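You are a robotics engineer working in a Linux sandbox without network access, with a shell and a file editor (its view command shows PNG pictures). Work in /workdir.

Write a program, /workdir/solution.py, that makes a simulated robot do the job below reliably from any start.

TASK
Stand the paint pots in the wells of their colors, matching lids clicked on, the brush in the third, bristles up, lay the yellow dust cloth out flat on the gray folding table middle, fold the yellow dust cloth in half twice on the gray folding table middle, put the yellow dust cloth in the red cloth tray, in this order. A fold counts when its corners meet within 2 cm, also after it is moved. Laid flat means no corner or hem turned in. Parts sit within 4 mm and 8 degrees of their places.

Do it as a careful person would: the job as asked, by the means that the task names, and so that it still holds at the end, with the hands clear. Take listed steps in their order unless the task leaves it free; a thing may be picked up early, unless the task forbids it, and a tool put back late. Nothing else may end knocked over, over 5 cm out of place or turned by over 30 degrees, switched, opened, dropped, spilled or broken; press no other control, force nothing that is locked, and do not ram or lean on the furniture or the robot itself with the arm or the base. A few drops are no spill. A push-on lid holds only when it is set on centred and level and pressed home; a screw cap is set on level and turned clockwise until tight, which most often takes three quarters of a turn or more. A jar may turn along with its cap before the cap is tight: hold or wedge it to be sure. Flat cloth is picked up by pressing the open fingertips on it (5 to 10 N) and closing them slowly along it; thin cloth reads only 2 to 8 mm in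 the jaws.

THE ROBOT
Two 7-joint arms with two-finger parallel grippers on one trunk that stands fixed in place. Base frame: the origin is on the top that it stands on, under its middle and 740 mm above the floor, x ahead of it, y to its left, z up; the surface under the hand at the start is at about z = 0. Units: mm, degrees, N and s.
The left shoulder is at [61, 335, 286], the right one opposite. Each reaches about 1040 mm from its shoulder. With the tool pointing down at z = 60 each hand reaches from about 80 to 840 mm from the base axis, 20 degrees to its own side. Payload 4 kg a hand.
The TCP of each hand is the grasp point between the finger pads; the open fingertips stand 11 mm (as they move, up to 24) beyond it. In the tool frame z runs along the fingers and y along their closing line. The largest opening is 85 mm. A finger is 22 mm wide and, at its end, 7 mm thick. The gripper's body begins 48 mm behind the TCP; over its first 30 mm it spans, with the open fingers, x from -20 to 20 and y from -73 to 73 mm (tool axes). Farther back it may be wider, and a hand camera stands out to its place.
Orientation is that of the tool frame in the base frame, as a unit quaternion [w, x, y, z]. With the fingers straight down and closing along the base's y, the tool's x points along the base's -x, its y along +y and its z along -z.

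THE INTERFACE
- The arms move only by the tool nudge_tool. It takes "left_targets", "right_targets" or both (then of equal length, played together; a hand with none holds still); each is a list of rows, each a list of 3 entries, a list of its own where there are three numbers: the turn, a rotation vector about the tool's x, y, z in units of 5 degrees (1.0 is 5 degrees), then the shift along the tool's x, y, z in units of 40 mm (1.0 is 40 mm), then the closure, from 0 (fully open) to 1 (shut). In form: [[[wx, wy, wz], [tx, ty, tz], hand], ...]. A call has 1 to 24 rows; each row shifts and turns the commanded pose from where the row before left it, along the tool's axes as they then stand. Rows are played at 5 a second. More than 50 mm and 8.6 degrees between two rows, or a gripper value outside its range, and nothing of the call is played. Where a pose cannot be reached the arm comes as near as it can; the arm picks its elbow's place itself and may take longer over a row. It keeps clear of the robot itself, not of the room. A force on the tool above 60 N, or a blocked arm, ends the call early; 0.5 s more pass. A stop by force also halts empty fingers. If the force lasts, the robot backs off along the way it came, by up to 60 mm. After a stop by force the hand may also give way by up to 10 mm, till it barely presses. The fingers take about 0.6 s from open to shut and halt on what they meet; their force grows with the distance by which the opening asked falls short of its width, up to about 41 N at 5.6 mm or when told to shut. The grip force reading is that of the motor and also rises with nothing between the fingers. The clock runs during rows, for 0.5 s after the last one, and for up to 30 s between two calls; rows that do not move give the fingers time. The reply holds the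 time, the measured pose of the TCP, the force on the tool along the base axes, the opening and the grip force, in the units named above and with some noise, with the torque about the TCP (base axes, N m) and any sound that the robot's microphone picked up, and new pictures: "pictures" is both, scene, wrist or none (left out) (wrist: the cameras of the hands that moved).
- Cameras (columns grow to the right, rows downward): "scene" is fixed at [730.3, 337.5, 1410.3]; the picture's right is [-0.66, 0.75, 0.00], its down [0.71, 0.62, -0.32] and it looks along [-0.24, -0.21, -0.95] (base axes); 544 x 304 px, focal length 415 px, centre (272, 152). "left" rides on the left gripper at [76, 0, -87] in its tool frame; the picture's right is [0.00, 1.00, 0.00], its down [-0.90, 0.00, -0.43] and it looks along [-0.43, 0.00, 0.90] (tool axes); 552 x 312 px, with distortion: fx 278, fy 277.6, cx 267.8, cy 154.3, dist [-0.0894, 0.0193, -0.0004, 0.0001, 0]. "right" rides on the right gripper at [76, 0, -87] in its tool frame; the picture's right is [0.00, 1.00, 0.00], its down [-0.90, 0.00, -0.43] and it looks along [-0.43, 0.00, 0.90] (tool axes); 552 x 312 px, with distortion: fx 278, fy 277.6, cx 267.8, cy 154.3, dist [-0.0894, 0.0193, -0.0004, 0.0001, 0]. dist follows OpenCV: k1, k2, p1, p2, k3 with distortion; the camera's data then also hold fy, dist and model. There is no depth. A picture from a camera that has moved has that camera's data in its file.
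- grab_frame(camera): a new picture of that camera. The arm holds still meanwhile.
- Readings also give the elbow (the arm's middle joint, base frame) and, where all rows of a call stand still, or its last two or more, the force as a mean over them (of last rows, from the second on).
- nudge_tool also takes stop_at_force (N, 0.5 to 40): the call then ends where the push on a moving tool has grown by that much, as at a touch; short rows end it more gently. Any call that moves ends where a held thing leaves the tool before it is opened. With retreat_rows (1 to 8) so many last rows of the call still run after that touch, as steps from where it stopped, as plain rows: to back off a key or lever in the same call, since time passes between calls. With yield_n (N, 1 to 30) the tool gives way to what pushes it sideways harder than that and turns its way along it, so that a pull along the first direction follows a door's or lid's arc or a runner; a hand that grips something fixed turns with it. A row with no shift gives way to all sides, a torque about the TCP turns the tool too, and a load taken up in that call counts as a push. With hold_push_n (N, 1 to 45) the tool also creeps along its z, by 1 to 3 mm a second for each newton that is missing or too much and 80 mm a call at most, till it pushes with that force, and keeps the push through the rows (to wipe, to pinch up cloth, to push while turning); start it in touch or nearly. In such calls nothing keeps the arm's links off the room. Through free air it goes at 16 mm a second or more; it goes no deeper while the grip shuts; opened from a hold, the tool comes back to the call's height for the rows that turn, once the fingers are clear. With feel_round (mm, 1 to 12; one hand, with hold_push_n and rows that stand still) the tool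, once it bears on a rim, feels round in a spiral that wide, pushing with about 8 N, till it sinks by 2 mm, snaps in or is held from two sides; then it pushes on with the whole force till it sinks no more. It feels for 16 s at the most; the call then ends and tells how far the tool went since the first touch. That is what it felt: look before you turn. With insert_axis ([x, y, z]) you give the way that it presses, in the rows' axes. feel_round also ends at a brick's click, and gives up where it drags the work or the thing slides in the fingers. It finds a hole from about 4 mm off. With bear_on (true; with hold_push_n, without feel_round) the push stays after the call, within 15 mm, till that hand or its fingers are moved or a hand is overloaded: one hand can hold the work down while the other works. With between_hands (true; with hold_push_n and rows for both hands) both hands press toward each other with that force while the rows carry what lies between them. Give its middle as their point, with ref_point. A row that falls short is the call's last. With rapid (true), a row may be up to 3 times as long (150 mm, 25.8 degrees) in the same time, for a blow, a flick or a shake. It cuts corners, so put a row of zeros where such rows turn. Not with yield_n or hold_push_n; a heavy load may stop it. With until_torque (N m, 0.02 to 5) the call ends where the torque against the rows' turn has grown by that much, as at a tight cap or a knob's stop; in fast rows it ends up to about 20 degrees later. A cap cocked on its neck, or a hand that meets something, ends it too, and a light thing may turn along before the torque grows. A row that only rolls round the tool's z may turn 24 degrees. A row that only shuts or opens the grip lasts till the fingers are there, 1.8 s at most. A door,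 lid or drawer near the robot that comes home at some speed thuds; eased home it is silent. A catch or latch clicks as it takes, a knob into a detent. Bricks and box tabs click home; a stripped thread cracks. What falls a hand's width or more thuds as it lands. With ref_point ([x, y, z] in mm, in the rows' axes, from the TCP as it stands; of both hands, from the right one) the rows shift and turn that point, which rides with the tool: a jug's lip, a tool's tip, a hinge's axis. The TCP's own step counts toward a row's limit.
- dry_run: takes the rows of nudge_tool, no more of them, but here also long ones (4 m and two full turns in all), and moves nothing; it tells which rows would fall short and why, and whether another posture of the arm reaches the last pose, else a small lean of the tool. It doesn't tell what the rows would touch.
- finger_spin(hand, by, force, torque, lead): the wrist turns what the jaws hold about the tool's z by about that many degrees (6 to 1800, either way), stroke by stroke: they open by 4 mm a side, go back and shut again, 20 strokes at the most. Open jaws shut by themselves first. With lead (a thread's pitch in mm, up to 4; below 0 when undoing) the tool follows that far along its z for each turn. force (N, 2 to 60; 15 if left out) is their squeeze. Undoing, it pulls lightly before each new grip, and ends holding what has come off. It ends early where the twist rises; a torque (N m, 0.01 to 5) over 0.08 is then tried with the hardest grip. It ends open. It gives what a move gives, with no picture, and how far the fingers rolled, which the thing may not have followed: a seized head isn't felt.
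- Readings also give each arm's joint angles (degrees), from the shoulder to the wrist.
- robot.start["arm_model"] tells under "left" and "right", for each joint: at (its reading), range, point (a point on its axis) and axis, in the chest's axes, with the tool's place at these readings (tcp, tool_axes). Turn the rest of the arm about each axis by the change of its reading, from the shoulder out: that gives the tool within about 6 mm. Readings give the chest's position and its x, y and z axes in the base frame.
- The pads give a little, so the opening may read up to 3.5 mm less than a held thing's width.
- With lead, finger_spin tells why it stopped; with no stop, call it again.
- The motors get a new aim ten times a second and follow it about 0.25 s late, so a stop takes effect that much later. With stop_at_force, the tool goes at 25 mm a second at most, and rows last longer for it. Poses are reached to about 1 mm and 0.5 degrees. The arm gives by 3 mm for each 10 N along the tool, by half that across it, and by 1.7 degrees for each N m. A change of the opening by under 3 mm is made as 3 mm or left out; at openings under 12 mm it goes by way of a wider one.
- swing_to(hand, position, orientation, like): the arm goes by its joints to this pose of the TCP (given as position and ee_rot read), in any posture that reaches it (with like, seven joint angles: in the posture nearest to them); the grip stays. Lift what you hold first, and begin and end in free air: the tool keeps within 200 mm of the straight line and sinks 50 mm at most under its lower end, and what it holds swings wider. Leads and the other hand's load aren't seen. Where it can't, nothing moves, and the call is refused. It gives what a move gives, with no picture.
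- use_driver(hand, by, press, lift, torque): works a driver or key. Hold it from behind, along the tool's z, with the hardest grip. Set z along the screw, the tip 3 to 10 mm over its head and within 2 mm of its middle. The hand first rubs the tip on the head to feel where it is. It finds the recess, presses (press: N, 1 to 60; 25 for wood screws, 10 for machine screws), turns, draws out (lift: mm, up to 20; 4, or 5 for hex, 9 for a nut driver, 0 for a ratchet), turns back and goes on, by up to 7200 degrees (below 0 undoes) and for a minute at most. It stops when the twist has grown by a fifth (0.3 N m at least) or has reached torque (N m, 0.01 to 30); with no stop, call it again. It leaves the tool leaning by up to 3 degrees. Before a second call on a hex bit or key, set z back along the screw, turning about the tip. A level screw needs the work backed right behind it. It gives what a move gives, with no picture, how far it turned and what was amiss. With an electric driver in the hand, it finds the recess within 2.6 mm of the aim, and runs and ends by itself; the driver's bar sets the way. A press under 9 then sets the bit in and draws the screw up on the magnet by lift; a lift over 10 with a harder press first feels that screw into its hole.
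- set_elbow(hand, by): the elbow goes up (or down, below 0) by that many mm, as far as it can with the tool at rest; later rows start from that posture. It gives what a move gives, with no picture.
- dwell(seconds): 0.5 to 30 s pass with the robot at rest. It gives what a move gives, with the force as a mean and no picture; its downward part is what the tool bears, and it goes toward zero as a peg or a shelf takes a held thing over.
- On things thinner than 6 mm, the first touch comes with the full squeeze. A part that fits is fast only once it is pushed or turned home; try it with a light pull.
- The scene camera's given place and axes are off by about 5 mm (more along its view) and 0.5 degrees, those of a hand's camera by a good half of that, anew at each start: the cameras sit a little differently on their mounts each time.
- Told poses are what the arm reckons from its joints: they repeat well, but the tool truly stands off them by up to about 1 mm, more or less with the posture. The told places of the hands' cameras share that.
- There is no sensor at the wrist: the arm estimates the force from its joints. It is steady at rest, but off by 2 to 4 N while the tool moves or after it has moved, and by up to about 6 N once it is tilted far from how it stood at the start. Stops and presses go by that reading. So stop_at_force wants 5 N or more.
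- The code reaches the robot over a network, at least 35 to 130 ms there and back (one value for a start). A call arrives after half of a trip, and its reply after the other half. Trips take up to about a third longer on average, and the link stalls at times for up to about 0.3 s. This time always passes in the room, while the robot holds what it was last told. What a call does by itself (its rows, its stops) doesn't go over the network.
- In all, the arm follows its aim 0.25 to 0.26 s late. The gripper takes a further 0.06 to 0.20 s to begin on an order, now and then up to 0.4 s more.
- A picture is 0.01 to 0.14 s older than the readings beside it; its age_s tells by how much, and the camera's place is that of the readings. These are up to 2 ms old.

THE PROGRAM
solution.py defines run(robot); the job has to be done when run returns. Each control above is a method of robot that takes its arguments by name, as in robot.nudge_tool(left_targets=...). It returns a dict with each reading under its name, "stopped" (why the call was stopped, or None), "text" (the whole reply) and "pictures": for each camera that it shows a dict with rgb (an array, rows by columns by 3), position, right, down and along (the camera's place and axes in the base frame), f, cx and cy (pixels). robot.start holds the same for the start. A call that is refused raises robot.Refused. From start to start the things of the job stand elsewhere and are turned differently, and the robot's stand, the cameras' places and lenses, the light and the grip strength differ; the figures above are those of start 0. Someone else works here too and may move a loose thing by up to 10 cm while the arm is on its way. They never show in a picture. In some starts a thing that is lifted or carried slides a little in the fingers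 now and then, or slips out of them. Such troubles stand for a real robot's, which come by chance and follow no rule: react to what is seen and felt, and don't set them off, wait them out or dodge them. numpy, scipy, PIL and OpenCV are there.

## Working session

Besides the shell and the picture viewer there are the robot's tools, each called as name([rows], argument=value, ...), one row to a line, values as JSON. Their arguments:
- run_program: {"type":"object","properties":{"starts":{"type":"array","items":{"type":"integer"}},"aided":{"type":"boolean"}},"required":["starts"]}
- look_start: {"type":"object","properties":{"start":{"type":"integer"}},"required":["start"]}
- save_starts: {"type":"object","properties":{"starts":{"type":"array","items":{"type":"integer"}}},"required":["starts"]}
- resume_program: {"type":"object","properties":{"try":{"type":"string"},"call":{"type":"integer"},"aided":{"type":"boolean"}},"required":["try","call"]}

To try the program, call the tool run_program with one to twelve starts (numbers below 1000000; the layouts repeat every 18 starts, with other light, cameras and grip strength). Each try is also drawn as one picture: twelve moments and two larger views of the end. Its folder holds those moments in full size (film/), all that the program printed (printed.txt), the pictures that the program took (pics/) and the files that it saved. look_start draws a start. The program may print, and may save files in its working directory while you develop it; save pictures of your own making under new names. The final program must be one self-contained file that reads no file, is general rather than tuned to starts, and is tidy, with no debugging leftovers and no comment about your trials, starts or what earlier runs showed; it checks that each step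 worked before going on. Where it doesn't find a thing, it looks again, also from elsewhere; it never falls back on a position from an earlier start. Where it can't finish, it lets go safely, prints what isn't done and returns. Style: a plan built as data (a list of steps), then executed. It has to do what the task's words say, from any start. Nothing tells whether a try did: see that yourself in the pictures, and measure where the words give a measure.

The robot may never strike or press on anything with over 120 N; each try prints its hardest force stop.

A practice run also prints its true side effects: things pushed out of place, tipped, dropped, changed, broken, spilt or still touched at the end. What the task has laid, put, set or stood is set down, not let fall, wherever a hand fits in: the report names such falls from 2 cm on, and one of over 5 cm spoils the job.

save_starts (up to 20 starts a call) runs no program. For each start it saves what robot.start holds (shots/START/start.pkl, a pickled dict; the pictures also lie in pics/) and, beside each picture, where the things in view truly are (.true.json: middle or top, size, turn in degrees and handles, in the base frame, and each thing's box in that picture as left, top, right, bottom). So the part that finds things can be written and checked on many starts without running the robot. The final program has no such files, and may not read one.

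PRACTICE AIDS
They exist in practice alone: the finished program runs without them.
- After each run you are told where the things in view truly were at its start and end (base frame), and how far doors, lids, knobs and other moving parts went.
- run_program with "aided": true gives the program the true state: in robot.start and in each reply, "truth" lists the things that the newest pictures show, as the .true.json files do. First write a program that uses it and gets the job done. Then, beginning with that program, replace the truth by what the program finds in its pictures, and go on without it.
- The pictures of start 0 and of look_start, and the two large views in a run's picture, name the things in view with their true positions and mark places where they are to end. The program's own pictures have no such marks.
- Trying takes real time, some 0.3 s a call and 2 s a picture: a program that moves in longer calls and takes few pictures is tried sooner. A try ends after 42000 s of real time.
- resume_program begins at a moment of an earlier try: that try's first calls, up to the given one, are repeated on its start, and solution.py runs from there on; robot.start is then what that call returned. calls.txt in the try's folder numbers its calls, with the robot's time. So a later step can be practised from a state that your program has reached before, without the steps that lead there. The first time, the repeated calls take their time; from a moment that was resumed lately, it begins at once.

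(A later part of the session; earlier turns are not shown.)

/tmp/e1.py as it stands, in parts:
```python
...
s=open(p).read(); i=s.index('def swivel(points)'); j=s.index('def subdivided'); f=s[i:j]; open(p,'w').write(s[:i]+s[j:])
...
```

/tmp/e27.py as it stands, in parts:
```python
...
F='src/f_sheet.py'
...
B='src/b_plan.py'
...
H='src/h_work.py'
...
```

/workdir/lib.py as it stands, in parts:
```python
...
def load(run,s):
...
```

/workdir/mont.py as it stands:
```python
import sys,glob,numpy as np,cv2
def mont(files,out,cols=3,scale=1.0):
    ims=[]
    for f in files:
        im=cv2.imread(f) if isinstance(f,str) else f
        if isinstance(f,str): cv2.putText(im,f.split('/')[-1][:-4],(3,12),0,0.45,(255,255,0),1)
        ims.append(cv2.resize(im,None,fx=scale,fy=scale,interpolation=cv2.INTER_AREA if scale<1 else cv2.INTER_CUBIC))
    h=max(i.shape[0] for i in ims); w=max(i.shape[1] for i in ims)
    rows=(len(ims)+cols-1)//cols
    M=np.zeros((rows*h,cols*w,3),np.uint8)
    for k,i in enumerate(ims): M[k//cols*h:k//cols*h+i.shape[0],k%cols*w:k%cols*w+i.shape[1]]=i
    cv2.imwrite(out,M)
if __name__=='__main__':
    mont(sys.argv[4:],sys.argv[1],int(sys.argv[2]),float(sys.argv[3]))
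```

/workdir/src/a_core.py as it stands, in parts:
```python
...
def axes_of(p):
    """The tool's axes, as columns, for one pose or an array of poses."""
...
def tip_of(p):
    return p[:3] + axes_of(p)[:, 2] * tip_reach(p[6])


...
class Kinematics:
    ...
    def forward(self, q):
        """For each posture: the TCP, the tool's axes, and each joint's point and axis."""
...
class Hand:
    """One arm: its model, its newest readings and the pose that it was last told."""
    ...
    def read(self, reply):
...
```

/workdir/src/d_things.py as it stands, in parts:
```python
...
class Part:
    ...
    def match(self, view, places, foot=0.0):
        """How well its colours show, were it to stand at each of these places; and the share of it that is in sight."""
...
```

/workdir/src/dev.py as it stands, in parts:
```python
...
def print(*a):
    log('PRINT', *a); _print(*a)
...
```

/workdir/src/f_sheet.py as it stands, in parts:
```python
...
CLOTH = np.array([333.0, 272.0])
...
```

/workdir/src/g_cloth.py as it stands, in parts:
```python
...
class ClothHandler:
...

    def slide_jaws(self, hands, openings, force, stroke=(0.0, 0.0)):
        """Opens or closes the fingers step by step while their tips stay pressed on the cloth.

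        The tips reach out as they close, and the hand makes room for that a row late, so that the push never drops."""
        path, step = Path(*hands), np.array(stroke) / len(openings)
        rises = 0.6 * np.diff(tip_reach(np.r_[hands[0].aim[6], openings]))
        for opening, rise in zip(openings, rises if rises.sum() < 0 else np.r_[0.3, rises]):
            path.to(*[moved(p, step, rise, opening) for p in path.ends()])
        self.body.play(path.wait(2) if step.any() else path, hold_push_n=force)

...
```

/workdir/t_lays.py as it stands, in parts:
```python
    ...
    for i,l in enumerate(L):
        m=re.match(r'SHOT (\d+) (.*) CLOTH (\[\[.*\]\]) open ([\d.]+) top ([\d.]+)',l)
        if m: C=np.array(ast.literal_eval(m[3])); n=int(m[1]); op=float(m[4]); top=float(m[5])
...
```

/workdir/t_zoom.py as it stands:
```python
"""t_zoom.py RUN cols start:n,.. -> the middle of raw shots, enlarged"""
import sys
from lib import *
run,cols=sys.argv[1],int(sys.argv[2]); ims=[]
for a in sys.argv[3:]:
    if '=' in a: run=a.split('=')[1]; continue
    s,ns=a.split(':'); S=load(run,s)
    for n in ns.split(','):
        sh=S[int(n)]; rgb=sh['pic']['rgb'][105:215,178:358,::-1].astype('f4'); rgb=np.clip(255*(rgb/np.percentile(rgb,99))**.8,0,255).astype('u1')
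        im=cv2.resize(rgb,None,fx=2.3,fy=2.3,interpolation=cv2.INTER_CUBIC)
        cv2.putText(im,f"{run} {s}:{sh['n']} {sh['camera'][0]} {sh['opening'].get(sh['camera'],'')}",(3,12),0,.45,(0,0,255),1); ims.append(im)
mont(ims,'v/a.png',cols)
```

```bash
cd /workdir && cat t_f3.py; python3 t_f3.py 026 027 | head -40 | cut -c1-220
```

```text
"""t_f3.py RUN...: two-layer pinches: centre against each layer's middle, readings"""
import sys,re,glob,ast
import numpy as np, lib
from lib import tip_of, unit, axes_of
rows=[]
for run in sys.argv[1:]:
  for d in sorted(glob.glob(f'runs/{run}_start*')):
    try: L=open(d+'/log.txt').read().split('\n')
    except Exception: continue
    try: S=lib.load(run,d.split('start')[-1])
    except Exception: continue
    n=None
    for i,l in enumerate(L):
        m=re.match(r'SHOT (\d+) (.*) CLOTH',l)
        if m: n=int(m[1])
        if re.match(r'\[[\d.]+\] press<(pinch|gather|take|fold|exper)',l) and 'hold_push_n' in l and n is not None and L[i+2][:6] in ('     r','     l'):
            C=np.array(S[n]['truth']['yellow dust cloth']['own_corners'])
            dd=lambda a,b:np.linalg.norm(C[a]-C[b])
            if not (dd(0,3)<30 and dd(1,2)<30 and dd(0,1)>200): continue
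            P=[np.array([float(v) for v in L[i+k].split('|')[0].split()[1:]]) for k in (1,2)]
            force=re.search(r"hold_push_n': ([\d.]+)",l)[1]
            top,bot=((0,1),(3,2)) if C[[0,1],2].mean()>C[[2,3],2].mean() else ((3,2),(0,1))
            mid=C[:,:2].mean(0); T=[tip_of(p)[:2] for p in P]
            o=int(np.argmin([np.linalg.norm(t-mid) for t in T])); c=1-o
            u=unit(C[[1,2],:2].mean(0)-C[[0,3],:2].mean(0)); w=np.array([-u[1],u[0]]); w*=np.sign((T[c]-T[o])@w)
            chir=np.sign(u[0]*w[1]-u[1]*w[0])
            # reading: next EV line
            ev=next((x for x in L[i:] if x.startswith('EV') and re.search(r'\[[\d. ]+\]',x)),'')
            r=re.search(r'\[([\d., ]+)\] ?([lr]{2})?',ev)
            if not r: continue
            vals=[float(v) for v in r[1].replace(',',' ').split()]; order=r[2] or '??'
            side=L[i+1+o][5]
            ro=vals[order.index(side)] if side in order and len(vals)==2 else vals[0]; rc=vals[1-order.index(side)] if side in order and len(vals)==2 else vals[-1]
            sp=next((x for x in L[i:] if x.startswith('EV') and ('SPREAD' in x or 'put_back' in x)),''); sp=re.search(r'SPREAD (\d+)',sp)
            a=lambda pair:((T[o]-C[list(pair),:2].mean(0))@u,(T[o]-C[list(pair),:2].mean(0))@w)
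            ln=lambda pair:np.linalg.norm(C[pair[0]]-C[pair[1]])
            ang=np.degrees(np.arcsin(np.clip(axes_of(P[o])[:2,1]@w,-1,1)))
            print(f"{d[5:]:14s} o{P[o][6]:.0f} F{force:4s} top{top} chir{chir:+.0f} outer({a(top)[0]:5.1f},{a(top)[1]:5.1f}) inner({a(bot)[0]:5.1f},{a(bot)[1]:5.1f}) len {ln(top):.0f}/{ln(bot):.0f} crease {(T[c]-mid)@u:5.1f} open {ro:4.1f} crease {rc:4.1f} -> {sp[1] if sp else ''}")
026_start55    o86 F14   top(0, 1) chir+1 outer(  3.9, 17.7) inner(  0.5, 18.8) len 273/277 crease   6.2 open  3.7 crease  5.9 -> 27
026_start56    o86 F14   top(0, 1) chir+1 outer( -0.8, 18.4) inner( -2.0, 10.3) len 276/270 crease   3.8 open  3.7 crease  3.2 -> 36
026_start71    o85 F14   top(0, 1) chir+1 outer( -2.2, 18.8) inner( -1.6, 16.8) len 278/276 crease  -0.1 open  5.3 crease  3.1 -> 
026_start73    o86 F14   top(3, 2) chir-1 outer( -1.5, 16.9) inner(  3.4, 13.3) len 278/272 crease   0.1 open  4.1 crease  4.1 -> 38
026_start75    o86 F14   top(3, 2) chir-1 outer( -0.3, 16.2) inner(  4.6, 14.1) len 275/274 crease   0.1 open  4.9 crease  3.5 -> 21
026_start80    o86 F14   top(3, 2) chir-1 outer( -1.8, 18.0) inner(  0.7, 17.7) len 277/273 crease  -1.1 open  4.4 crease  5.1 -> 16
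026_start88    o86 F14   top(0, 1) chir+1 outer(  0.4, 15.6) inner(-10.8,  5.3) len 273/261 crease  -6.4 open  3.6 crease  4.8 -> 31
027_start85    o86 F14   top(0, 1) chir+1 outer(  1.3, 15.7) inner( -0.1, 16.1) len 272/279 crease   2.2 open  4.8 crease  6.7 -> 22
027_start86    o86 F14   top(3, 2) chir-1 outer(  1.7, 15.9) inner(  3.2, 15.5) len 274/276 crease  -0.7 open  4.0 crease  5.2 -> 
027_start86    o36 F7    top(3, 2) chir+1 outer(-116.5,-32.8) inner(-117.9,-29.0) len 251/272 crease 127.9 open  2.8 crease  2.0 -> 
027_start86    o36 F7    top(3, 2) chir+1 outer(118.9,-32.6) inner(123.4,-30.7) len 275/278 crease -127.7 open  2.4 crease  2.8 -> 
027_start86    o36 F7    top(3, 2) chir-1 outer(120.4,-30.0) inner(128.4,-33.0) len 277/274 crease -132.4 open  2.4 crease  3.6 -> 
027_start87    o86 F14   top(0, 1) chir+1 outer(  1.2, 14.6) inner( -0.0, 13.2) len 275/279 crease   1.4 open  5.3 crease  3.6 -> 19
027_start89    o86 F14   top(0, 1) chir+1 outer( -1.4, 14.4) inner( -2.4, 14.2) len 273/278 crease   1.0 open  4.4 crease  4.4 -> 16
027_start90    o36 F7    top(0, 1) chir+1 outer(119.8, 32.1) inner(118.4, 31.2) len 276/273 crease -130.9 open  2.3 crease  4.4 -> 
027_start92    o86 F14   top(0, 1) chir+1 outer( -6.2,  7.7) inner(  1.5, 16.6) len 272/278 crease   4.7 open  4.4 crease  3.7 -> 23
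027_start92    o36 F7    top(3, 2) chir-1 outer(-127.2, 29.5) inner(-120.5, 25.6) len 273/276 crease 127.7 open  2.3 crease  2.3 -> 
027_start92    o86 F14   top(0, 1) chir+1 outer(  3.7, 15.2) inner(  0.4, 13.8) len 272/277 crease   5.0 open  3.7 crease  4.8 -> 
027_start92    o36 F7    top(0, 1) chir-1 outer(120.9,-30.5) inner(120.2,-29.3) len 264/271 crease -126.3 open  3.2 crease  2.3 -> 
027_start94    o37 F7    top(0, 1) chir+1 outer(-110.6, 31.8) inner(-111.8, 30.4) len 275/279 crease 123.6 open  4.6 crease  2.3 -> 
027_start95    o86 F14   top(0, 1) chir+1 outer( -0.2, 18.7) inner(  0.5, 14.9) len 273/273 crease  -0.6 open  4.0 crease  4.8 -> 
027_start95    o36 F7    top(0, 1) chir-1 outer(-117.4,-33.1) inner(-118.5,-30.3) len 259/265 crease 121.2 open  2.4 crease  3.2 -> 
027_start95    o86 F14   top(0, 1) chir+1 outer(  0.9, 17.9) inner( -3.5, 15.4) len 273/276 crease  -0.3 open  4.0 crease  3.6 -> 
027_start95    o36 F7    top(3, 2) chir+1 outer(-118.1, 29.1) inner(-113.1, 33.5) len 269/252 crease 120.4 open  2.4 crease  4.0 -> 
```

```bash
cd /workdir && grep -n -i -E "offset|shift|bias|SKEW|early" src/x[2-9].py src/x1[0-2].py old/src_0{16,18,19,20,22,23,25}/[gh]_*.py | grep -v -E "shifts|np.roll" | cut -c1-200 | head -20; for r in 019 022 024; do grep -hE "^EV .*(SPREAD)" runs/${r}_start*/log.txt | grep -E " see " | sed -E 's/^EV [0-9]+ //; s/\| n[0-9]+ open [0-9.]+ //' | cut -c1-150 | head -12; echo; done
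```

```text
src/x4.py:58:    f2 = lambda Q: fold_hold(Q, longside(Q), op2, 14, 4, 5, release=(18, -35), bias=3.5, after=lambda Q: H.ease(f3(Q).grips))
src/x4.py:59:    f1 = lambda Q: fold_hold(Q, longside(Q), 40, 12, release=(18, -35), bias=1.5, after=lambda Q: H.ease(f2(Q).grips))
src/x5.py:89:    f1 = lambda Q: fold_hold(Q, longside(Q), 40, 12, release=(18, -35), bias=2, after=lambda Q: second(Q)[0])
src/x6.py:95:    f1 = lambda Q: fold_hold(Q, longside(Q), 40, 12, release=(18, -35), bias=2)
src/x9.py:43:        h = W.fold_hold(Q); h.straight = 0; h.bias = (-2.0, (-2.0, 0.0, 2.0)[V % 3]); h.after = lambda half: H.ease(hold2(half, 85).grips) + 12 * math.sin(math.radians(2 * bearing(half[0]
src/x9.py:88:    log('RES fold1 skew', (-2, 0, 2)[V % 3], 'course', round(bearing(course)), 'low', low, 'low-top (ahead,left)', [((C[i, :2] - C[j, :2]) @ frame).round().tolist() for i, j in zip(low, t
src/x10.py:108:             early=[(0, D + 18, 1), (70, D - 22, 1), (D / 2 + 58, D / 2, 1), (D + 14, 32, 1), (D + 36, 18, 1)],
src/x10.py:112:    names = ['now'] + [['early', 'comb', 'fast', 'arc'][(V + k) % 4] for k in range(3)]
src/x11.py:65:             early=[(0, D + 18, 1), (70, D - 22, 1), (D / 2 + 58, D / 2, 1), (D + 14, 32, 1), (D + 36, 18, 1)],
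src/x11.py:69:    names = ['now'] + [['early', 'comb', 'fast', 'arc'][(V + k) % 4] for k in range(3)]
old/src_016/g_cloth.py:47:    bias: tuple = (0.0, 0.0)    # of the pinches, forward and to the left's advantage
old/src_016/g_cloth.py:166:            flights[hand][:, :2, :2] += (before * (hold.bias[0] + hold.bias[1] * on_left[:, None]))[:, None]
old/src_016/h_work.py:19:    BIAS, SCOOPS, OVER, TURN_LEAN, SWEEP = (-2.0, 3.0), (44, 41, 46), 3.0, 40.0, "lean"
old/src_016/h_work.py:103:                    apart(a, b) - 26, CLOTH[0] / 2 - 20, 12, CLOTH[1], lean=-35, bias=self.BIAS, straight=3,
old/src_018/g_cloth.py:34:    bias: float = 0.0           # of the pinches, forward
old/src_018/g_cloth.py:180:            ways[hand][:, :2, :2] += before[:, None] * hold.bias
old/src_018/h_work.py:18:    CORNER, FIRST, SECOND, BIAS = (40, 30, 9), (40, 8), ((64, 76, 85), 10), (-2.0, 0.0)
old/src_018/h_work.py:140:        return self.middle_hold(corners[:2].mean(0), corners[2:].mean(0), CLOTH[0], self.FIRST[0], bias=self.BIAS[0],
old/src_018/h_work.py:149:        return self.middle_hold(half[[0, 3]].mean(0), half[1:3].mean(0), CLOTH[1], opening, bias=self.BIAS[1],
old/src_019/g_cloth.py:34:    bias: float = 0.0           # of the pinches, forward

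see [170,141,168,142] worst 3 top 17 z [1,2,3,4] SPREAD 16 T[0, 1] OB,IT,OT-IB [[13,2],[-3,2],[2,-1]]
see [171,147,167,141] worst 4 top 19 z [1,3,4,5] SPREAD 16 T[0, 1] OB,IT,OT-IB [[13,2],[-3,2],[7,-3]]
see [166,140,173,148] worst 4 top 19 z [1,3,4,5] SPREAD 15 T[0, 1]
see [167,140,173,148] worst 6 top 19 z [-1,-1,0,2] SPREAD 15 T[0, 1]
see [167,146,168,137] worst 4 top 16 z [5,7,9,11] SPREAD 12 T[0, 1]
see [166,145,169,137] worst 4 top 16 z [5,7,8,10] SPREAD 13 T[0, 1]
see [166,143,171,156] worst 13 top 34 z [1,1,3,6] SPREAD 30 T[0, 1] OB,IT,OT-IB [[23,-10],[-3,6],[17,1]]
see [168,143,169,161] worst 12 top 33 z [1,1,2,8] SPREAD 31 T[0, 1] OB,IT,OT-IB [[24,-10],[-2,7],[24,-6]]
see [131,129,172,153] worst 16 top 36 z [1,1,2,8] SPREAD 30 T[0, 1]
see [138,137,173,154] worst 13 top 28 z [1,0,2,5] SPREAD 31 T[0, 1]
see [142,136,172,157] worst 13 top 27 z [1,1,1,5] SPREAD 31 T[0, 1]
see [170,141,168,141] worst 3 top 15 z [1,3,4,5] SPREAD 12 T[0, 1] OB,IT,OT-IB [[7,4],[-3,0],[2,-4]]

see [184,146,170,143] worst 8 top 23 z [1,1,2,3] SPREAD 34 T[0, 1] OB,IT,OT-IB [[30,-11],[-2,1],[1,-4]]
see [179,144,169,142] worst 9 top 23 z [1,1,2,3] SPREAD 34 T[0, 1] OB,IT,OT-IB [[30,-11],[-2,1],[1,-4]]
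see [169,138,171,149] worst 6 top 24 z [1,2,2,8] SPREAD 16 T[0, 1] OB,IT,OT-IB [[8,-4],[-7,0],[4,0]]
see [171,144,170,143] worst 3 top 17 z [1,3,4,5] SPREAD 15 T[0, 1] OB,IT,OT-IB [[11,2],[-3,-3],[1,-7]]
see [170,137,173,146] worst 4 top 17 z [1,3,4,5] SPREAD 15 T[0, 1]
see [169,139,172,147] worst 4 top 17 z [0,1,3,3] SPREAD 15 T[0, 1]
see [168,129,173,142] worst 4 top 29 z [1,1,2,4] SPREAD 19 T[0, 1] OB,IT,OT-IB [[15,-4],[-3,1],[-2,3]]
see [166,126,133,140] worst 28 top 41 z [4,12,11,14] SPREAD 21 T[0, 1]
see [169,143,166,142] worst 2 top 15 z [1,2,4,5] SPREAD 15 T[0, 1] OB,IT,OT-IB [[11,4],[-2,-1],[3,-3]]
```

```bash
cd /workdir && cat > t_f4.py <<'EOF'
"""t_f4.py RUN..: two-layer pinches: readings pressed / lifted, forces, wings, true gather of each corner"""
import sys,re,glob,ast
import numpy as np
for run in sys.argv[1:]:
  for d in sorted(glob.glob(f'runs/{run}_start*')):
    L=open(d+'/log.txt').read().split('\n'); C=None
    for i,l in enumerate(L):
        m=re.match(r'SHOT (\d+) (.*) CLOTH (\[\[.*\]\]) open',l)
        if m: C=np.array(ast.literal_eval(m[3]))
        if not re.match(r'EV \d+ pinch F2',l): continue
        st=[]; j=i
        while len(st)<3:
            j-=1
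            if L[j].startswith('[') and any(k in L[j] for k in ('slide_jaws','rise_to','press<')):
                st.append([(L[j+k].split()[0],np.array([float(v) for v in L[j+k].split('|')[0].split()[1:]]),np.array([float(v) for v in L[j+k].split('| F')[1].split('|')[0].split()])) for k in (1,2)])
        D=next(np.array(ast.literal_eval(re.search(r'CLOTH (\[\[.*\]\]) open',x)[1])) for x in L[i:] if x.startswith('SHOT'))
        w=next(x for x in L[i:] if ' wings ' in x and x.startswith('EV')).split()[3]
        sp=next((x for x in L[i:] if x.startswith('EV') and (' see ' in x and 'SPREAD' in x or 'put_back' in x)),''); sp=sp.split('SPREAD')[-1].replace('OB,IT,OT-IB','') if 'SPREAD' in sp else 'back'
        top,bot=((0,1),(3,2)) if C[[0,1],2].mean()>C[[2,3],2].mean() else ((3,2),(0,1))
        u=(C[1]-C[0])[:2]; u=u/np.linalg.norm(u); g=lambda k,s:int(round(s*(D[k]-C[k])[:2]@u))
        o=st[0][0]
        print(f"{d[6:].replace('_start',':')} {o[0]} y{o[1][3]:.0f} lean{np.hypot(*o[1][4:6]):.0f} Fz {st[2][0][2][2]:.0f}>{st[1][0][2][2]:.0f} z {st[2][0][1][2]:.1f}>{st[1][0][1][2]:.1f} open {st[1][0][1][6]}>{st[0][0][1][6]} crease {st[1][1][1][6]}>{st[0][1][1][6]} out {g(top[0],1)},{g(top[1],-1)} in {g(bot[0],1)},{g(bot[1],-1)} {w.split(']],')[0][2:]} |{sp}")
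EOF
python3 t_f4.py 026 027
```

```text
26:55 r y164 lean4 Fz 14>14 z 13.0>26.7 open 3.7>3.7 crease 5.9>5.9 out 46,34 in 41,27 [97,99],[108,109 | 27 T[0, 1]  [[26,-8],[15,-16],[16,-16]]
26:56 r y148 lean4 Fz 13>14 z 13.3>26.8 open 3.9>3.7 crease 7.1>3.2 out 57,37 in 41,30 [97,100],[103,104 | 36 T[0, 1]  [[26,-24],[12,-23],[17,-30]]
26:71 r y149 lean4 Fz 14>15 z 13.6>27.1 open 5.6>5.3 crease 10.1>3.1 out 66,40 in 49,40 [96,101],[100,101 |back
26:73 l y-46 lean4 Fz 16>15 z 13.3>26.7 open 4.1>4.1 crease 4.1>4.1 out 37,40 in 30,38 [102,104],[108,108 | 38 T[2, 3]  [[35,-16],[12,-11],[13,-18]]
26:75 r y225 lean4 Fz 13>14 z 13.3>26.8 open 5.9>4.9 crease 8.4>3.5 out 36,52 in 33,45 [94,95],[103,103 | 23 T[2, 3]  [[7,-5],[-15,-10],[-4,-6]]
26:76 r y164 lean4 Fz 15>13 z 13.1>26.9 open 3.8>3.8 crease 4.8>4.5 out 19,27 in 33,35 [95,95],[101,104 | 25 T[0, 1]  [[6,-4],[-12,13],[-3,-7]]
26:80 l y46 lean10 Fz 12>14 z 14.3>27.7 open 4.8>4.4 crease 6.5>5.1 out 40,41 in 40,37 [101,102],[100,101 | 16 T[2, 3]  [[11,-2],[-5,-1],[-3,-1]]
26:88 r y166 lean4 Fz 14>15 z 13.4>27.1 open 6.0>3.6 crease 4.8>4.8 out 44,35 in 39,29 [95,95],[103,105 | 35 T[0, 1]  [[26,-23],[21,-9],[9,-27]]
27:85 l y-211 lean0 Fz 14>15 z 12.9>26.7 open 4.8>4.8 crease 7.0>6.7 out 42,39 in 42,40 [97,98],[97,97 | 20 T[0, 1]  [[16,2],[-2,-1],[-3,-4]]
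27:86 r y164 lean4 Fz 14>14 z 13.2>27.3 open 4.0>4.0 crease 5.2>5.2 out 36,59 in 30,38 [93,94],[106,107 |back
27:87 r y164 lean0 Fz 14>13 z 13.1>26.7 open 5.3>5.3 crease 4.1>3.6 out 42,38 in 41,42 [92,93],[90,90 | 15 T[0, 1]  [[8,7],[-5,1],[-2,-2]]
27:89 r y164 lean4 Fz 14>15 z 13.2>27.2 open 4.8>4.4 crease 8.0>4.4 out 41,43 in 39,42 [98,99],[92,93 | 16 T[0, 1]  [[10,-3],[-6,2],[2,2]]
27:92 r y165 lean4 Fz 14>14 z 13.6>27.3 open 4.4>4.4 crease 3.7>3.7 out 49,45 in 42,40 [103,105],[101,102 | 21 T[0, 1]  [[10,9],[-11,4],[9,-5]]
27:92 r y165 lean4 Fz 14>14 z 13.7>27.1 open 6.4>3.7 crease 6.0>4.8 out 39,33 in 40,33 [106,107],[107,108 |back
27:95 r y211 lean4 Fz 15>14 z 13.2>27.0 open 4.0>4.0 crease 5.6>4.8 out 43,36 in 42,31 [96,99],[107,107 |back
27:95 l y-210 lean0 Fz 15>14 z 13.1>26.5 open 4.0>4.0 crease 4.0>3.6 out 55,38 in 40,31 [94,97],[108,111 |back
```

```bash
cd /workdir && cat > t_f5.py <<'EOF'
"""t_f5.py RUN..: two-layer pinches: torque about the tool's x before and while pressed"""
import sys,re,glob,ast
import numpy as np
from lib import axes_of
for run in sys.argv[1:]:
  for d in sorted(glob.glob(f'runs/{run}_start*')):
    L=open(d+'/log.txt').read().split('\n'); C=None
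    for i,l in enumerate(L):
        if not re.match(r'EV \d+ pinch F2',l): continue
        st=[]; j=i
        while len(st)<5:
            j-=1
            if L[j].startswith('['):
                f=lambda s:np.array([float(v) for v in s.split()])
                st.append([(L[j+k].split()[0],f(L[j+k].split('|')[0][7:]),f(L[j+k].split('| F')[1].split('|')[0]),f(L[j+k].split('| T')[1].split('|')[0])) for k in (1,2)])
        w=next(x for x in L[i:] if ' wings ' in x and x.startswith('EV')).split()[3]; W=np.array(ast.literal_eval(w.split('|')[0].replace('nan','0')))[:,:,0]
        out=f"{d[6:].replace('_start',':')}"
        for k in (0,1):
            ax=axes_of(st[2][k][1]); F=lambda n:st[n][k][2]@ax
            out+=f" | {st[0][k][0]} roll {np.degrees(ax[2,1]):+.1f}>{np.degrees(axes_of(st[1][k][1])[2,1]):+.1f} Tx {st[4][k][3][0]:+.2f} {st[2][k][3][0]:+.2f} {st[1][k][3][0]:+.2f} Ty {st[2][k][3][1]-st[4][k][3][1]:+.2f} Fy {F(2)[1]:+.0f} {F(1)[1]:+.0f} o{st[0][k][1][6]} w{W[k,0]},{W[k,1]}"
        print(out)
EOF
python3 t_f5.py 026 027; grep -B14 -m1 "pinch F2" runs/027_start95/log.txt | cut -c1-190
```

```text
26:55 | r roll -0.2>+0.6 Tx +0.05 +0.22 +0.19 Ty +0.07 Fy -1 +2 o3.7 w97,108 | l roll -0.1>+0.0 Tx +0.16 +0.13 +0.41 Ty -0.14 Fy -1 -1 o5.9 w99,99
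26:56 | r roll -0.2>+0.4 Tx -0.33 +0.03 -0.06 Ty -0.04 Fy -3 +1 o3.7 w97,103 | l roll +0.1>+0.1 Tx -0.03 +0.08 -0.09 Ty +0.00 Fy -1 -2 o3.2 w100,101
26:71 | r roll -0.1>+0.3 Tx -0.06 +0.26 +0.03 Ty +0.32 Fy -2 -2 o5.3 w96,100 | l roll -0.0>+0.1 Tx -0.30 -0.08 +0.02 Ty +0.17 Fy -0 +2 o3.1 w99,111
26:73 | l roll +0.1>+0.1 Tx +0.36 +0.03 +0.16 Ty -0.17 Fy +1 +2 o4.1 w102,108 | r roll +0.0>+0.5 Tx -0.01 -0.13 +0.34 Ty +0.50 Fy -4 +4 o4.1 w97,102
26:75 | r roll -0.1>+0.4 Tx +0.19 +0.02 +0.15 Ty +0.13 Fy +0 +2 o4.9 w94,103 | l roll -0.1>+0.3 Tx +0.42 +0.05 +0.13 Ty -0.05 Fy -3 -2 o3.5 w104,99
26:76 | r roll -0.4>+0.8 Tx +0.18 +0.80 +0.45 Ty +0.34 Fy -0 +5 o3.8 w95,101 | l roll +0.2>+0.3 Tx +0.00 +0.28 +0.30 Ty -0.30 Fy +1 +2 o4.5 w100,100
26:80 | l roll -0.2>-0.2 Tx +0.02 -0.09 -0.02 Ty +0.07 Fy -3 -1 o4.4 w101,100 | r roll -0.1>-0.3 Tx +0.29 +0.18 +0.35 Ty +0.06 Fy +1 -1 o5.1 w101,100
26:88 | r roll -0.2>+0.3 Tx +0.06 -0.06 +0.05 Ty -0.26 Fy -2 +0 o3.6 w95,103 | l roll -0.1>-0.2 Tx +0.15 +0.24 +0.12 Ty -0.05 Fy +1 +1 o4.8 w99,96
27:85 | l roll -0.0>-0.4 Tx +0.08 -0.28 -0.04 Ty -0.25 Fy -2 -1 o4.8 w97,97 | r roll +0.2>-0.2 Tx +0.16 +0.23 +0.43 Ty +0.18 Fy +3 -0 o6.7 w95,95
27:86 | r roll -0.1>+0.6 Tx +0.10 -0.07 -0.12 Ty -0.15 Fy -4 +2 o4.0 w93,106 | l roll -0.1>+0.2 Tx -0.24 -0.02 -0.18 Ty +0.02 Fy -1 -1 o5.2 w101,106
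27:87 | r roll -0.1>+0.6 Tx -0.07 +0.33 -0.02 Ty -0.09 Fy -2 +1 o5.3 w92,90 | l roll -0.1>-0.1 Tx -0.00 -0.07 -0.27 Ty +0.24 Fy +0 +1 o3.6 w97,98
27:89 | r roll -0.2>+0.4 Tx -0.13 +0.10 +0.18 Ty +0.15 Fy -3 -3 o4.4 w98,92 | l roll -0.1>+0.6 Tx +0.10 +0.13 -0.02 Ty +0.25 Fy -1 +0 o4.4 w98,97
27:92 | r roll +0.1>+0.7 Tx -0.06 +0.13 +0.06 Ty +0.19 Fy -3 +1 o4.4 w103,101 | l roll +0.0>+0.6 Tx +0.21 +0.39 +0.15 Ty +0.31 Fy +1 +1 o3.7 w99,100
27:92 | r roll +0.2>+0.9 Tx +0.07 +0.43 +0.08 Ty -0.03 Fy -0 +1 o3.7 w106,107 | l roll -0.1>+0.2 Tx -0.12 +0.17 -0.06 Ty -0.03 Fy -2 -1 o4.8 w96,100
27:95 | r roll -0.0>+0.4 Tx -0.09 -0.23 -0.11 Ty +0.22 Fy -1 +0 o4.0 w96,107 | l roll -0.3>+0.1 Tx -0.21 +0.00 -0.35 Ty +0.05 Fy -2 -0 o4.8 w103,98
27:95 | l roll +0.0>-0.0 Tx +0.12 +0.25 -0.08 Ty -0.08 Fy +1 +1 o4.0 w94,108 | r roll +0.2>-0.4 Tx +0.11 -0.27 +0.12 Ty +0.09 Fy +3 +2 o3.6 w98,102
     r 211.5 11.9 28.0 210.6 3.8 2.1 85.2 | err 0.3 1.0 0.3 -0.4 | F 0.2 -0.1 0.9 | T -0.09 -0.04 -0.05 | q 61 36 -10 123 26 20 118
     l 325.8 81.8 26.3 31.0 -0.2 0.3 85.2 | err -1.6 1.0 -0.7 -0.1 | F -1.3 1.5 -0.2 | T -0.21 -0.07 -0.13 | q 50 36 9 122 -14 23 -61
[547.4] play_out<_outed<press rows 2 real 4  
     r 211.8 11.8 14.9 210.6 3.7 2.1 85.2 | err 0.6 0.9 0.2 -0.4 | F -0.4 -0.6 1.1 | T -0.15 -0.10 0.00 | q 62 38 -8 124 27 17 117
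     l 325.9 81.3 13.3 31.0 -0.3 0.2 85.2 | err 0.1 -0.5 0.0 0.0 | F -0.8 0.7 0.5 | T -0.16 0.02 -0.21 | q 49 38 8 122 -14 21 -60
[548.8] press<pinch<g rows 4 real 11 {'hold_push_n': 14} 
     r 212.4 12.7 13.2 210.8 3.7 2.2 85.6 | err 1.2 1.8 -1.5 -0.3 | F -1.4 -2.2 15.1 | T -0.23 0.18 -0.03 | q 62 38 -8 124 27 17 117
     l 326.6 80.5 12.2 30.9 -0.2 0.2 86.0 | err 0.8 -1.3 -1.1 -0.1 | F -2.7 1.0 14.0 | T 0.00 -0.02 -0.17 | q 49 38 8 122 -14 21 -60
[555.8] slide_jaws<pinch<g rows 5 real 73 {'hold_push_n': 14} 
     r 213.0 14.5 27.0 211.0 3.7 2.7 4.0 | err 0.3 1.6 10.2 0.2 | F 0.5 0.8 14.5 | T -0.11 0.06 0.04 | q 60 36 -10 123 27 19 118
     l 328.1 79.8 25.8 31.0 -0.3 -0.3 5.6 | err 1.5 -0.7 9.6 0.1 | F -1.3 -0.3 12.9 | T -0.35 0.12 0.00 | q 49 36 9 122 -14 23 -60
[557.7] play_out<_outed<rise_to rows 3 real 22  
     r 211.9 11.9 46.6 211.0 3.4 2.1 4.0 | err -1.4 -2.8 -3.3 0.0 | F 0.0 -0.1 0.1 | T -0.10 0.01 0.05 | q 58 33 -13 123 25 23 119
     l 326.0 81.6 48.5 31.0 -0.5 0.2 4.8 | err -2.1 1.8 -1.5 0.0 | F -1.2 0.6 -0.6 | T -0.16 0.07 -0.16 | q 50 33 10 121 -13 28 -61
EV 558 pinch F2 [4.  4.8] rl o85  span 134 cost 2 at [270  52] c60 
```

```bash
cd /workdir && for s in 027_start86 027_start92 027_start95 026_start71; do echo == $s; grep -E "^(EV|PRINT|SHOT)" runs/$s/log.txt | grep -B2 -A9 "pinch F2" | grep -v -E "^SHOT .* (look<see|shoot<wings)" | cut -c1-170; done 2>&1 | grep -E "==|see|PRINT|F2" 
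```

```text
== 027_start86
EV 434 see [279,167,278,165] w2.0 c3.0 | n54 open 0.52 top 8 z [1,1,2,3] 03:4 12:2
EV 462 pinch F2 [4.  5.2] rl o85  span 134 cost 2 at [240 130] c-105 
EV 480 see [271,164,253,169] w3.0 c6.9 | n57 open 0.49 top 23 z [1,1,2,3] 03:9 12:13
PRINT fold the cloth in half again: the first fold is not true
== 027_start92
EV 327 see [279,166,273,165] w2.1 c2.6 | n43 open 0.52 top 16 z [2,3,1,1] 03:11 12:21
EV 351 pinch F2 [4.4 3.7] rl o85  span 133 cost 3 at [190 130] c-105 
EV 373 see [165,132,176,152] w3.4 c11.5 | n47 open 0.27 top 26 z [1,2,3,5] SPREAD 21 T[0, 1] OB,IT,OT-IB [[10,9],[-11,4],[9,-5]]
PRINT fold the cloth in half again: the second fold is not true
EV 820 see [277,166,274,167] w2.1 c4.8 | n79 open 0.52 top 9 z [7,2,1,1] 03:6 12:6
EV 849 pinch F2 [3.7 4.8] rl o85  span 135 cost 2 at [230 100] c-120 
EV 870 see [273,165,259,165] w4.6 c5.0 | n82 open 0.5 top 18 z [7,3,1,1] 03:7 12:5
PRINT fold the cloth in half again: the first fold is not true
== 027_start95
EV 533 see [275,167,276,165] w1.8 c3.3 | n65 open 0.52 top 9 z [4,7,5,1] 03:5 12:4
EV 558 pinch F2 [4.  4.8] rl o85  span 134 cost 2 at [270  52] c60 
EV 576 see [269,166,258,166] w8.2 c6.8 | n68 open 0.49 top 22 z [2,3,3,1] 03:3 12:5
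PRINT fold the cloth in half again: the first fold is not true
EV 838 see [278,168,275,166] w1.6 c2.8 | n89 open 0.52 top 9 z [6,6,5,1] 03:6 12:7
EV 857 pinch F2 [4.  3.6] lr o85  span 135 cost 2 at [270  52] c-75 
EV 874 see [267,167,252,165] w3.0 c5.9 | n92 open 0.49 top 23 z [2,4,7,1] 03:5 12:14
PRINT fold the cloth in half again: the first fold is not true
== 026_start71
EV 449 see [279,167,276,167] w1 c2 | n56 open 0.53 top 6 z [3,3,1,1] 03:3 12:3
EV 472 pinch F2 [5.3 3.1] rl o85  span 135 cost 2 at [252  72] c60 
EV 494 see [270,163,272,172] w5 c6 | n59 open 0.51 top 16 z [2,1,1,1] 03:12 12:7
PRINT fold the cloth in half again: the first fold is not true
```

```bash
cd /workdir && for s in 85 86 87 89 92 95; do echo -n "$s: "; grep -A3 -E "^EV [0-9]+ pinch F2" runs/027_start$s/log.txt | grep SHOT | awk '{printf "%s ", $2}'; echo; done; cat lib.py | head -40
```

```text
85: 46 47 
86: 55 56 
87: 49 50 
89: 49 50 
92: 44 45 80 81 
95: 66 67 90 91 
import glob,pickle,numpy as np,cv2
from mont import mont
exec(''.join(open(f).read() for f in sorted(glob.glob('/workdir/src/[a-z]_*.py'))))
np.set_printoptions(precision=2,suppress=True,linewidth=200)
STARTS=(12,28,48,46,84,64,120,138,156,174,192,210)
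def shots(run,s): return pickle.load(open(f'/workdir/runs/{run}_start{s}/shots.pkl','rb'))
def gray_of(S):
    sh=S[0]; v=View(sh['pic'],85,np.zeros(6),np.ones(3)); g,_,ok=v.plan(0,(500,340),140,5); return np.median(sample(v.rgb,v.pixels(np.dstack([g,0*g[...,0]])))[ok],0)
def view_of(sh,gray,mount=np.zeros(6)): return View(sh['pic'],sh['opening'][sh['camera']],mount,gray)
def canvas(v,k=2,gain=110): return cv2.resize(np.clip(v.light[...,::-1]*gain,0,255).astype('u1'),None,fx=k,fy=k,interpolation=cv2.INTER_CUBIC)
def dots(im,px,col=(255,0,0),k=2,r=1):
    for p in np.reshape(px,(-1,2)): cv2.circle(im,tuple(np.round(((p+.5)*k-.5)*16).astype(int).tolist()),r*16,col,-1,cv2.LINE_AA,4)
def all_parts(): return [Pot('green paint pot','green'),Pot('cream paint pot','cream'),Lid('green pot lid','green'),Lid('cream pot lid','cream'),Brush('stubby touch-up brush','handle')]
def layout(n):
    import json; T={}
    for f in glob.glob(f'/workdir/shots/{n%18}/**/*.true.json',recursive=True):
        d=json.load(open(f)); d=d if isinstance(d,list) else d.get('things',d)
        for t in d: T[t['name']]=t
    return T
def sheet_img(sh,label='',half=230,res=1.15,C=None,extra=None):
    c=sh.centre; g=np.arange(-half,half,res); X,Y=np.meshgrid(c[0]-g,c[1]-g,indexing='ij'); v=sh.view
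    im=np.clip(sample(v.light,v.pixels(np.dstack([X,Y,0*X+2])))[...,::-1]*140,0,255).astype('u1').copy()
    to=lambda p:(int(round((c[1]-p[1]+half)/res)),int(round((c[0]-p[0]+half)/res)))
    for p in sh.outline[::5]: cv2.circle(im,to(p),0,(0,0,255),-1)
    for k,p in enumerate(C if C is not None else []): cv2.circle(im,to(p),2,(255,0,0),-1); cv2.putText(im,str(k),to(np.array(p[:2])+(-12,0)),0,.4,(255,255,255))
    cv2.putText(im,label,(3,12),0,.45,(255,255,0),1)
    return im,to
def load(run,s):
    out=[]
    with open(f'/workdir/runs/{run}_start{s}/shots.pk','rb') as f:
        while True:
            try: out.append(pickle.load(f))
            except EOFError: break
    for sh in out:
        if sh['gray'] is None and len(out)>1: sh['gray']=out[1]['gray']
    return out
def seen(sh): return View(sh['pic'],sh['opening'][sh['camera']],sh['mount'],sh['gray'])
def starts_of(run): return sorted(int(d.split('start')[1]) for d in glob.glob(f'/workdir/runs/{run}_start*') if d.split('start')[1].isdigit())
```

```bash
cd /workdir && python3 t_zoom.py 027 3 86:55 95:66,90 92:80,44 85:46 87:49 89:49 r=026 55:$(grep -A3 -E "^EV [0-9]+ pinch F2" runs/026_start55/log.txt | grep SHOT | awk 'NR==1{print $2}')
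```

```text
(no output)
```

View /workdir/v/a.png

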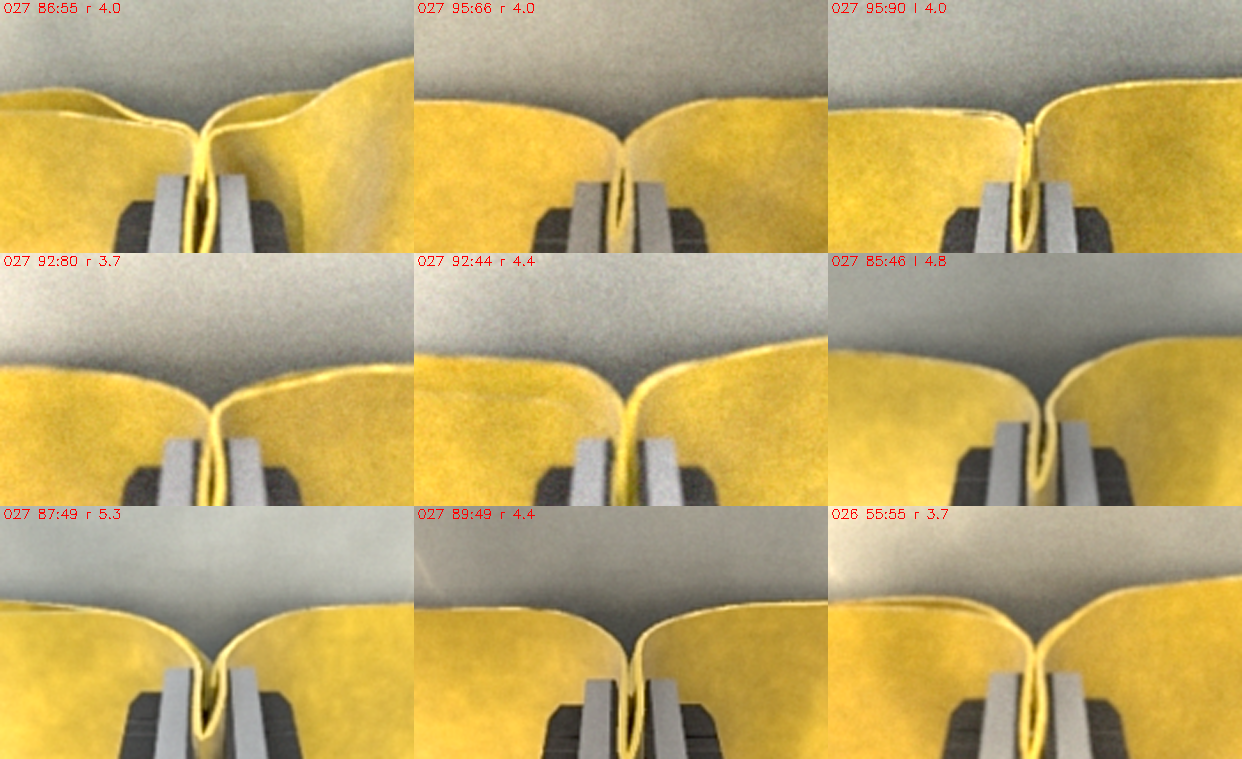

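```bash
cd /workdir && cat > t_k.py <<'EOF'
"""t_k.py RUN..: fit the joints' compliance to the tilt under a push"""
import sys,re,glob,pickle
import numpy as np, lib
from lib import *
A=[];B=[];tags=[];P=[];D=[]
f=lambda s:np.array([float(v) for v in s.split()])
for run in sys.argv[1:]:
  for d in sorted(glob.glob(f'runs/{run}_start*')):
    s=int(d.split('start')[-1]); st=pickle.load(open(f'shots/{s%18}/start.pkl','rb')); H={h[0]:Hand(h,st) for h in ('left','right')}
    L=open(d+'/log.txt').read().split('\n'); calls=[]
    for i,l in enumerate(L):
        if l.startswith('['):
            j=i+1; hs={}
            while j<len(L) and L[j][:7] in ('     l ','     r '):
                x=L[j]; hs[x[5]]=(f(x.split('|')[0][7:]),f(x.split('| F')[1].split('|')[0]),f(x.split('| q')[1])); j+=1
            calls.append((l,hs))
    for a,b in zip(calls,calls[1:]):
        if 'slide_jaws<pinch' in a[0] and 'rise_to' in b[0]:
            N=float(re.search(r"hold_push_n': ([\d.]+)",a[0])[1])
            for k in a[1]:
                p,F,q=a[1][k]; p2=b[1][k][0]
                tcp,tool,pts,ax=[v[0] for v in H[k].model.forward(np.radians(q)[None])]
                arms=np.cross(ax,tip_of(p)-pts); tau=arms@np.array([0,0,N])/1000
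                w=Rotation.from_matrix(axes_of(p)@axes_of(p2).T).as_rotvec(degrees=True)
                A.append((ax*tau[:,None]).T); B.append(w); tags.append((k,N)); P.append(axes_of(p))
A=np.array(A);B=np.array(B);P=np.array(P)
c=optimize.nnls(A.reshape(-1,7),B.ravel())[0]; print(len(A),'deg/Nm',c.round(4).tolist())
R=B-A@c; print('rms',B.std(0),'->',R.std(0))
for k in 'lr':
  for N in (9,14):
    m=np.array([t==(k,N) for t in tags]); rb=(B[m]*P[m][:,:,0]).sum(1); rr=(R[m]*P[m][:,:,0]).sum(1)
    print(k,N,m.sum(),'roll rms',np.sqrt((rb**2).mean()).round(2),'->',np.sqrt((rr**2).mean()).round(2), 'mean world',B[m].mean(0))
m=np.array([t[1]==14 for t in tags]); print(np.c_[(B[m]*P[m][:,:,0]).sum(1),((A@c)[m]*P[m][:,:,0]).sum(1)].T.round(1))
EOF
python3 t_k.py 026 027
```

```text
408 deg/Nm [0.0, 0.0514, 0.0393, 0.0347, 0.0, 0.0067, 1.22]
rms [0.23 0.14 0.1 ] -> [0.15 0.13 0.1 ]
l 9 172 roll rms 0.19 -> 0.15 mean world [-0.09 -0.11 -0.  ]
l 14 16 roll rms 0.21 -> 0.09 mean world [-0.25 -0.22  0.  ]
r 9 172 roll rms 0.21 -> 0.14 mean world [ 0.18 -0.11  0.  ]
r 14 16 roll rms 0.57 -> 0.25 mean world [ 0.55 -0.22 -0.  ]
[[-0.7 -0.1 -0.6 -0.1 -0.2 -0.1 -0.1 -0.5 -0.5 -0.2 -0.8 -0.1 -0.1  0.1 -0.7 -0.3  0.1  0.6 -0.8 -0.1 -0.8  0.  -0.4 -0.3 -0.6 -0.3 -0.7 -0.2 -0.4 -0.5  0.1  0.1]
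 [-0.4 -0.2 -0.4 -0.1 -0.4 -0.1  0.  -0.4 -0.1 -0.3 -0.5 -0.1 -0.1  0.1 -0.4 -0.2  0.1  0.4 -0.4 -0.2 -0.5  0.  -0.4 -0.1 -0.4 -0.2 -0.4 -0.2 -0.2 -0.3  0.1  0.3]]
```

```bash
cd /workdir && cat > t_f6.py <<'EOF'
"""t_f6.py RUN..: all pinches on a cloth folded once (any version of the log)"""
import sys,re,glob,ast
import numpy as np
from lib import axes_of, tip_of
f=lambda s:np.array([float(v) for v in s.split()])
for run in sys.argv[1:]:
  for d in sorted(glob.glob(f'runs/{run}_start*')):
    L=open(d+'/log.txt').read().split('\n'); calls=[]; C=None
    for i,l in enumerate(L):
        m=re.match(r'SHOT (\d+) (.*) CLOTH (\[\[.*\]\]) open',l)
        if m: C=np.array(ast.literal_eval(m[3]))
        if l.startswith('['):
            j=i+1; hs={}
            while j<len(L) and L[j][:7] in ('     l ','     r '):
                x=L[j]; hs[x[5]]=f(x.split('|')[0][7:]); j+=1
            calls.append((l,hs,C,i))
    for n,(l,hs,C,i) in enumerate(calls):
        if not (re.match(r'\[[\d.]+\] press<',l) and 'hold_push' in l and len(hs)==2 and C is not None): continue
        dd=lambda a,b:np.linalg.norm(C[a]-C[b]); T={k:tip_of(p)[:2] for k,p in hs.items()}
        if not (dd(0,3)<30 and dd(1,2)<30 and dd(0,1)>200 and np.linalg.norm(T['l']-T['r'])<170): continue
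        o=min(T,key=lambda k:np.linalg.norm(T[k]-C[:,:2].mean(0))); c='lr'.replace(o,'')
        seq=[]; 
        for l2,h2,_,i2 in calls[n+1:n+6]:
            if len(h2)==2: seq.append(f"{h2[o][6]:.1f}/{h2[c][6]:.1f}" + (f"@{re.search(r'n.: ([0-9.]+)',l2)[1]}" if 'hold_push' in l2 else ''))
            if 'rise_to' in l2: break
        D=next((np.array(ast.literal_eval(re.search(r'CLOTH (\[\[.*\]\]) open',x)[1])) for x in L[i:] if x.startswith('SHOT') and 'CLOTH' in x),C)
        top,bot=((0,1),(3,2)) if C[[0,1],2].mean()>C[[2,3],2].mean() else ((3,2),(0,1))
        u=(C[1]-C[0])[:2]; u=u/np.linalg.norm(u); s=np.sign(axes_of(hs[o])[:2,1]@-u); g=lambda pr:[int(round((D[pr[0]]-C[pr[0]])[:2]@u)),int(round(-(D[pr[1]]-C[pr[1]])[:2]@u))][::int(s)]
        print(f"{d[6:].replace('_start',':')} {o} o{hs[o][6]:.0f} len {dd(*top):.0f}/{dd(*bot):.0f} gap {dd(0,3):.0f},{dd(1,2):.0f}",*seq,'out',g(top),'in',g(bot))
EOF
python3 t_f6.py 019 020 022 024 025
```

```text
24:20 l o56 len 273/279 gap 3,11 7.0/3.9@20 5.9/3.9 5.9/3.9 3.9/3.5 3.9/3.5 out [26, 32] in [25, 24]
24:27 l o86 len 277/277 gap 3,3 out [0, 0] in [0, 0]
24:28 r o86 len 271/276 gap 2,5 7.3/5.3@14 3.6/4.8 3.6/4.8 3.6/4.8 3.6/4.8 out [43, 44] in [40, 40]
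24:30 l o56 len 273/277 gap 2,3 7.5/8.1@20 7.2/3.5 7.2/3.5 4.9/3.5 4.9/3.5 out [20, 21] in [18, 22]
24:32 r o86 len 274/277 gap 5,7 out [0, 0] in [0, 0]
24:35 r o86 len 273/278 gap 4,4 4.9/7.2@14 4.9/6.8 4.9/7.2 4.9/6.8 4.9/6.8 out [38, 41] in [39, 40]
24:46 l o56 len 271/277 gap 3,5 5.3/7.2@20 5.3/6.0 5.3/6.0 4.8/5.5 4.8/5.5 out [25, 23] in [23, 23]
24:48 r o87 len 273/278 gap 1,5 88.0/88.0@22 74.0/76.8 88.0/88.0 88.0/88.0@6 88.0/88.0@6 out [30, 31] in [30, 33]
25:54 r o55 len 278/270 gap 8,5 6.5/3.2@18 2.5/3.2 out [21, 18] in [8, 15]
25:54 r o55 len 267/268 gap 8,5 9.1/5.5@18 4.8/4.8 out [29, 18] in [35, 18]
25:54 r o55 len 267/257 gap 7,5 7.6/3.2@18 6.5/3.2 out [30, 17] in [27, 17]
25:57 r o55 len 274/276 gap 2,4 6.3/3.1@18 2.7/3.1 out [31, 24] in [20, 23]
25:57 r o55 len 271/271 gap 5,6 8.8/6.7@18 4.4/6.3 out [40, 21] in [25, 20]
25:62 l o56 len 273/276 gap 9,6 4.7/4.3@18 4.7/3.7 out [33, 30] in [30, 20]
25:62 l o56 len 261/275 gap 10,5 5.3/4.3@18 4.7/4.0 out [20, 44] in [22, 24]
25:62 l o56 len 244/273 gap 6,27 12.4/4.3@18 12.4/4.0 out [27, 16] in [20, 16]
25:65 r o55 len 277/274 gap 5,6 2.8/6.5@18 2.8/3.1 out [35, 22] in [15, 16]
25:65 r o56 len 258/271 gap 2,16 6.5/5.9@18 3.7/3.1 out [22, 21] in [22, 22]
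25:65 r o54 len 271/271 gap 3,7 5.6/6.8@18 4.7/5.9 out [41, 22] in [23, 21]
25:67 r o56 len 276/257 gap 11,25 6.7/2.4@18 6.7/2.4 out [24, 21] in [18, 21]
25:69 r o56 len 276/274 gap 7,9 7.4/3.5@18 2.7/3.5 out [21, 22] in [20, 17]
25:69 r o55 len 269/268 gap 2,4 7.4/3.5@18 3.9/3.5 out [13, 33] in [18, 21]
25:70 l o55 len 275/273 gap 8,8 7.2/7.2@18 2.4/3.6 out [19, 26] in [16, 20]
25:77 l o56 len 278/273 gap 2,5 6.6/6.3@18 2.4/3.5 out [21, 21] in [16, 17]
25:77 l o56 len 261/259 gap 4,5 7.7/8.8@18 3.1/3.8 out [17, 32] in [16, 20]
25:77 l o55 len 268/271 gap 6,10 3.8/4.9@18 3.8/4.5 out [24, 32] in [23, 25]
25:81 r o55 len 276/273 gap 5,10 4.4/4.4@18 2.8/3.9 out [25, 29] in [19, 28]
25:81 r o55 len 270/267 gap 7,10 3.7/4.4@18 3.2/3.9 out [22, 17] in [19, 19]
25:81 r o56 len 271/256 gap 16,6 2.3/5.3@18 2.3/3.9 out [20, 19] in [17, 16]
```

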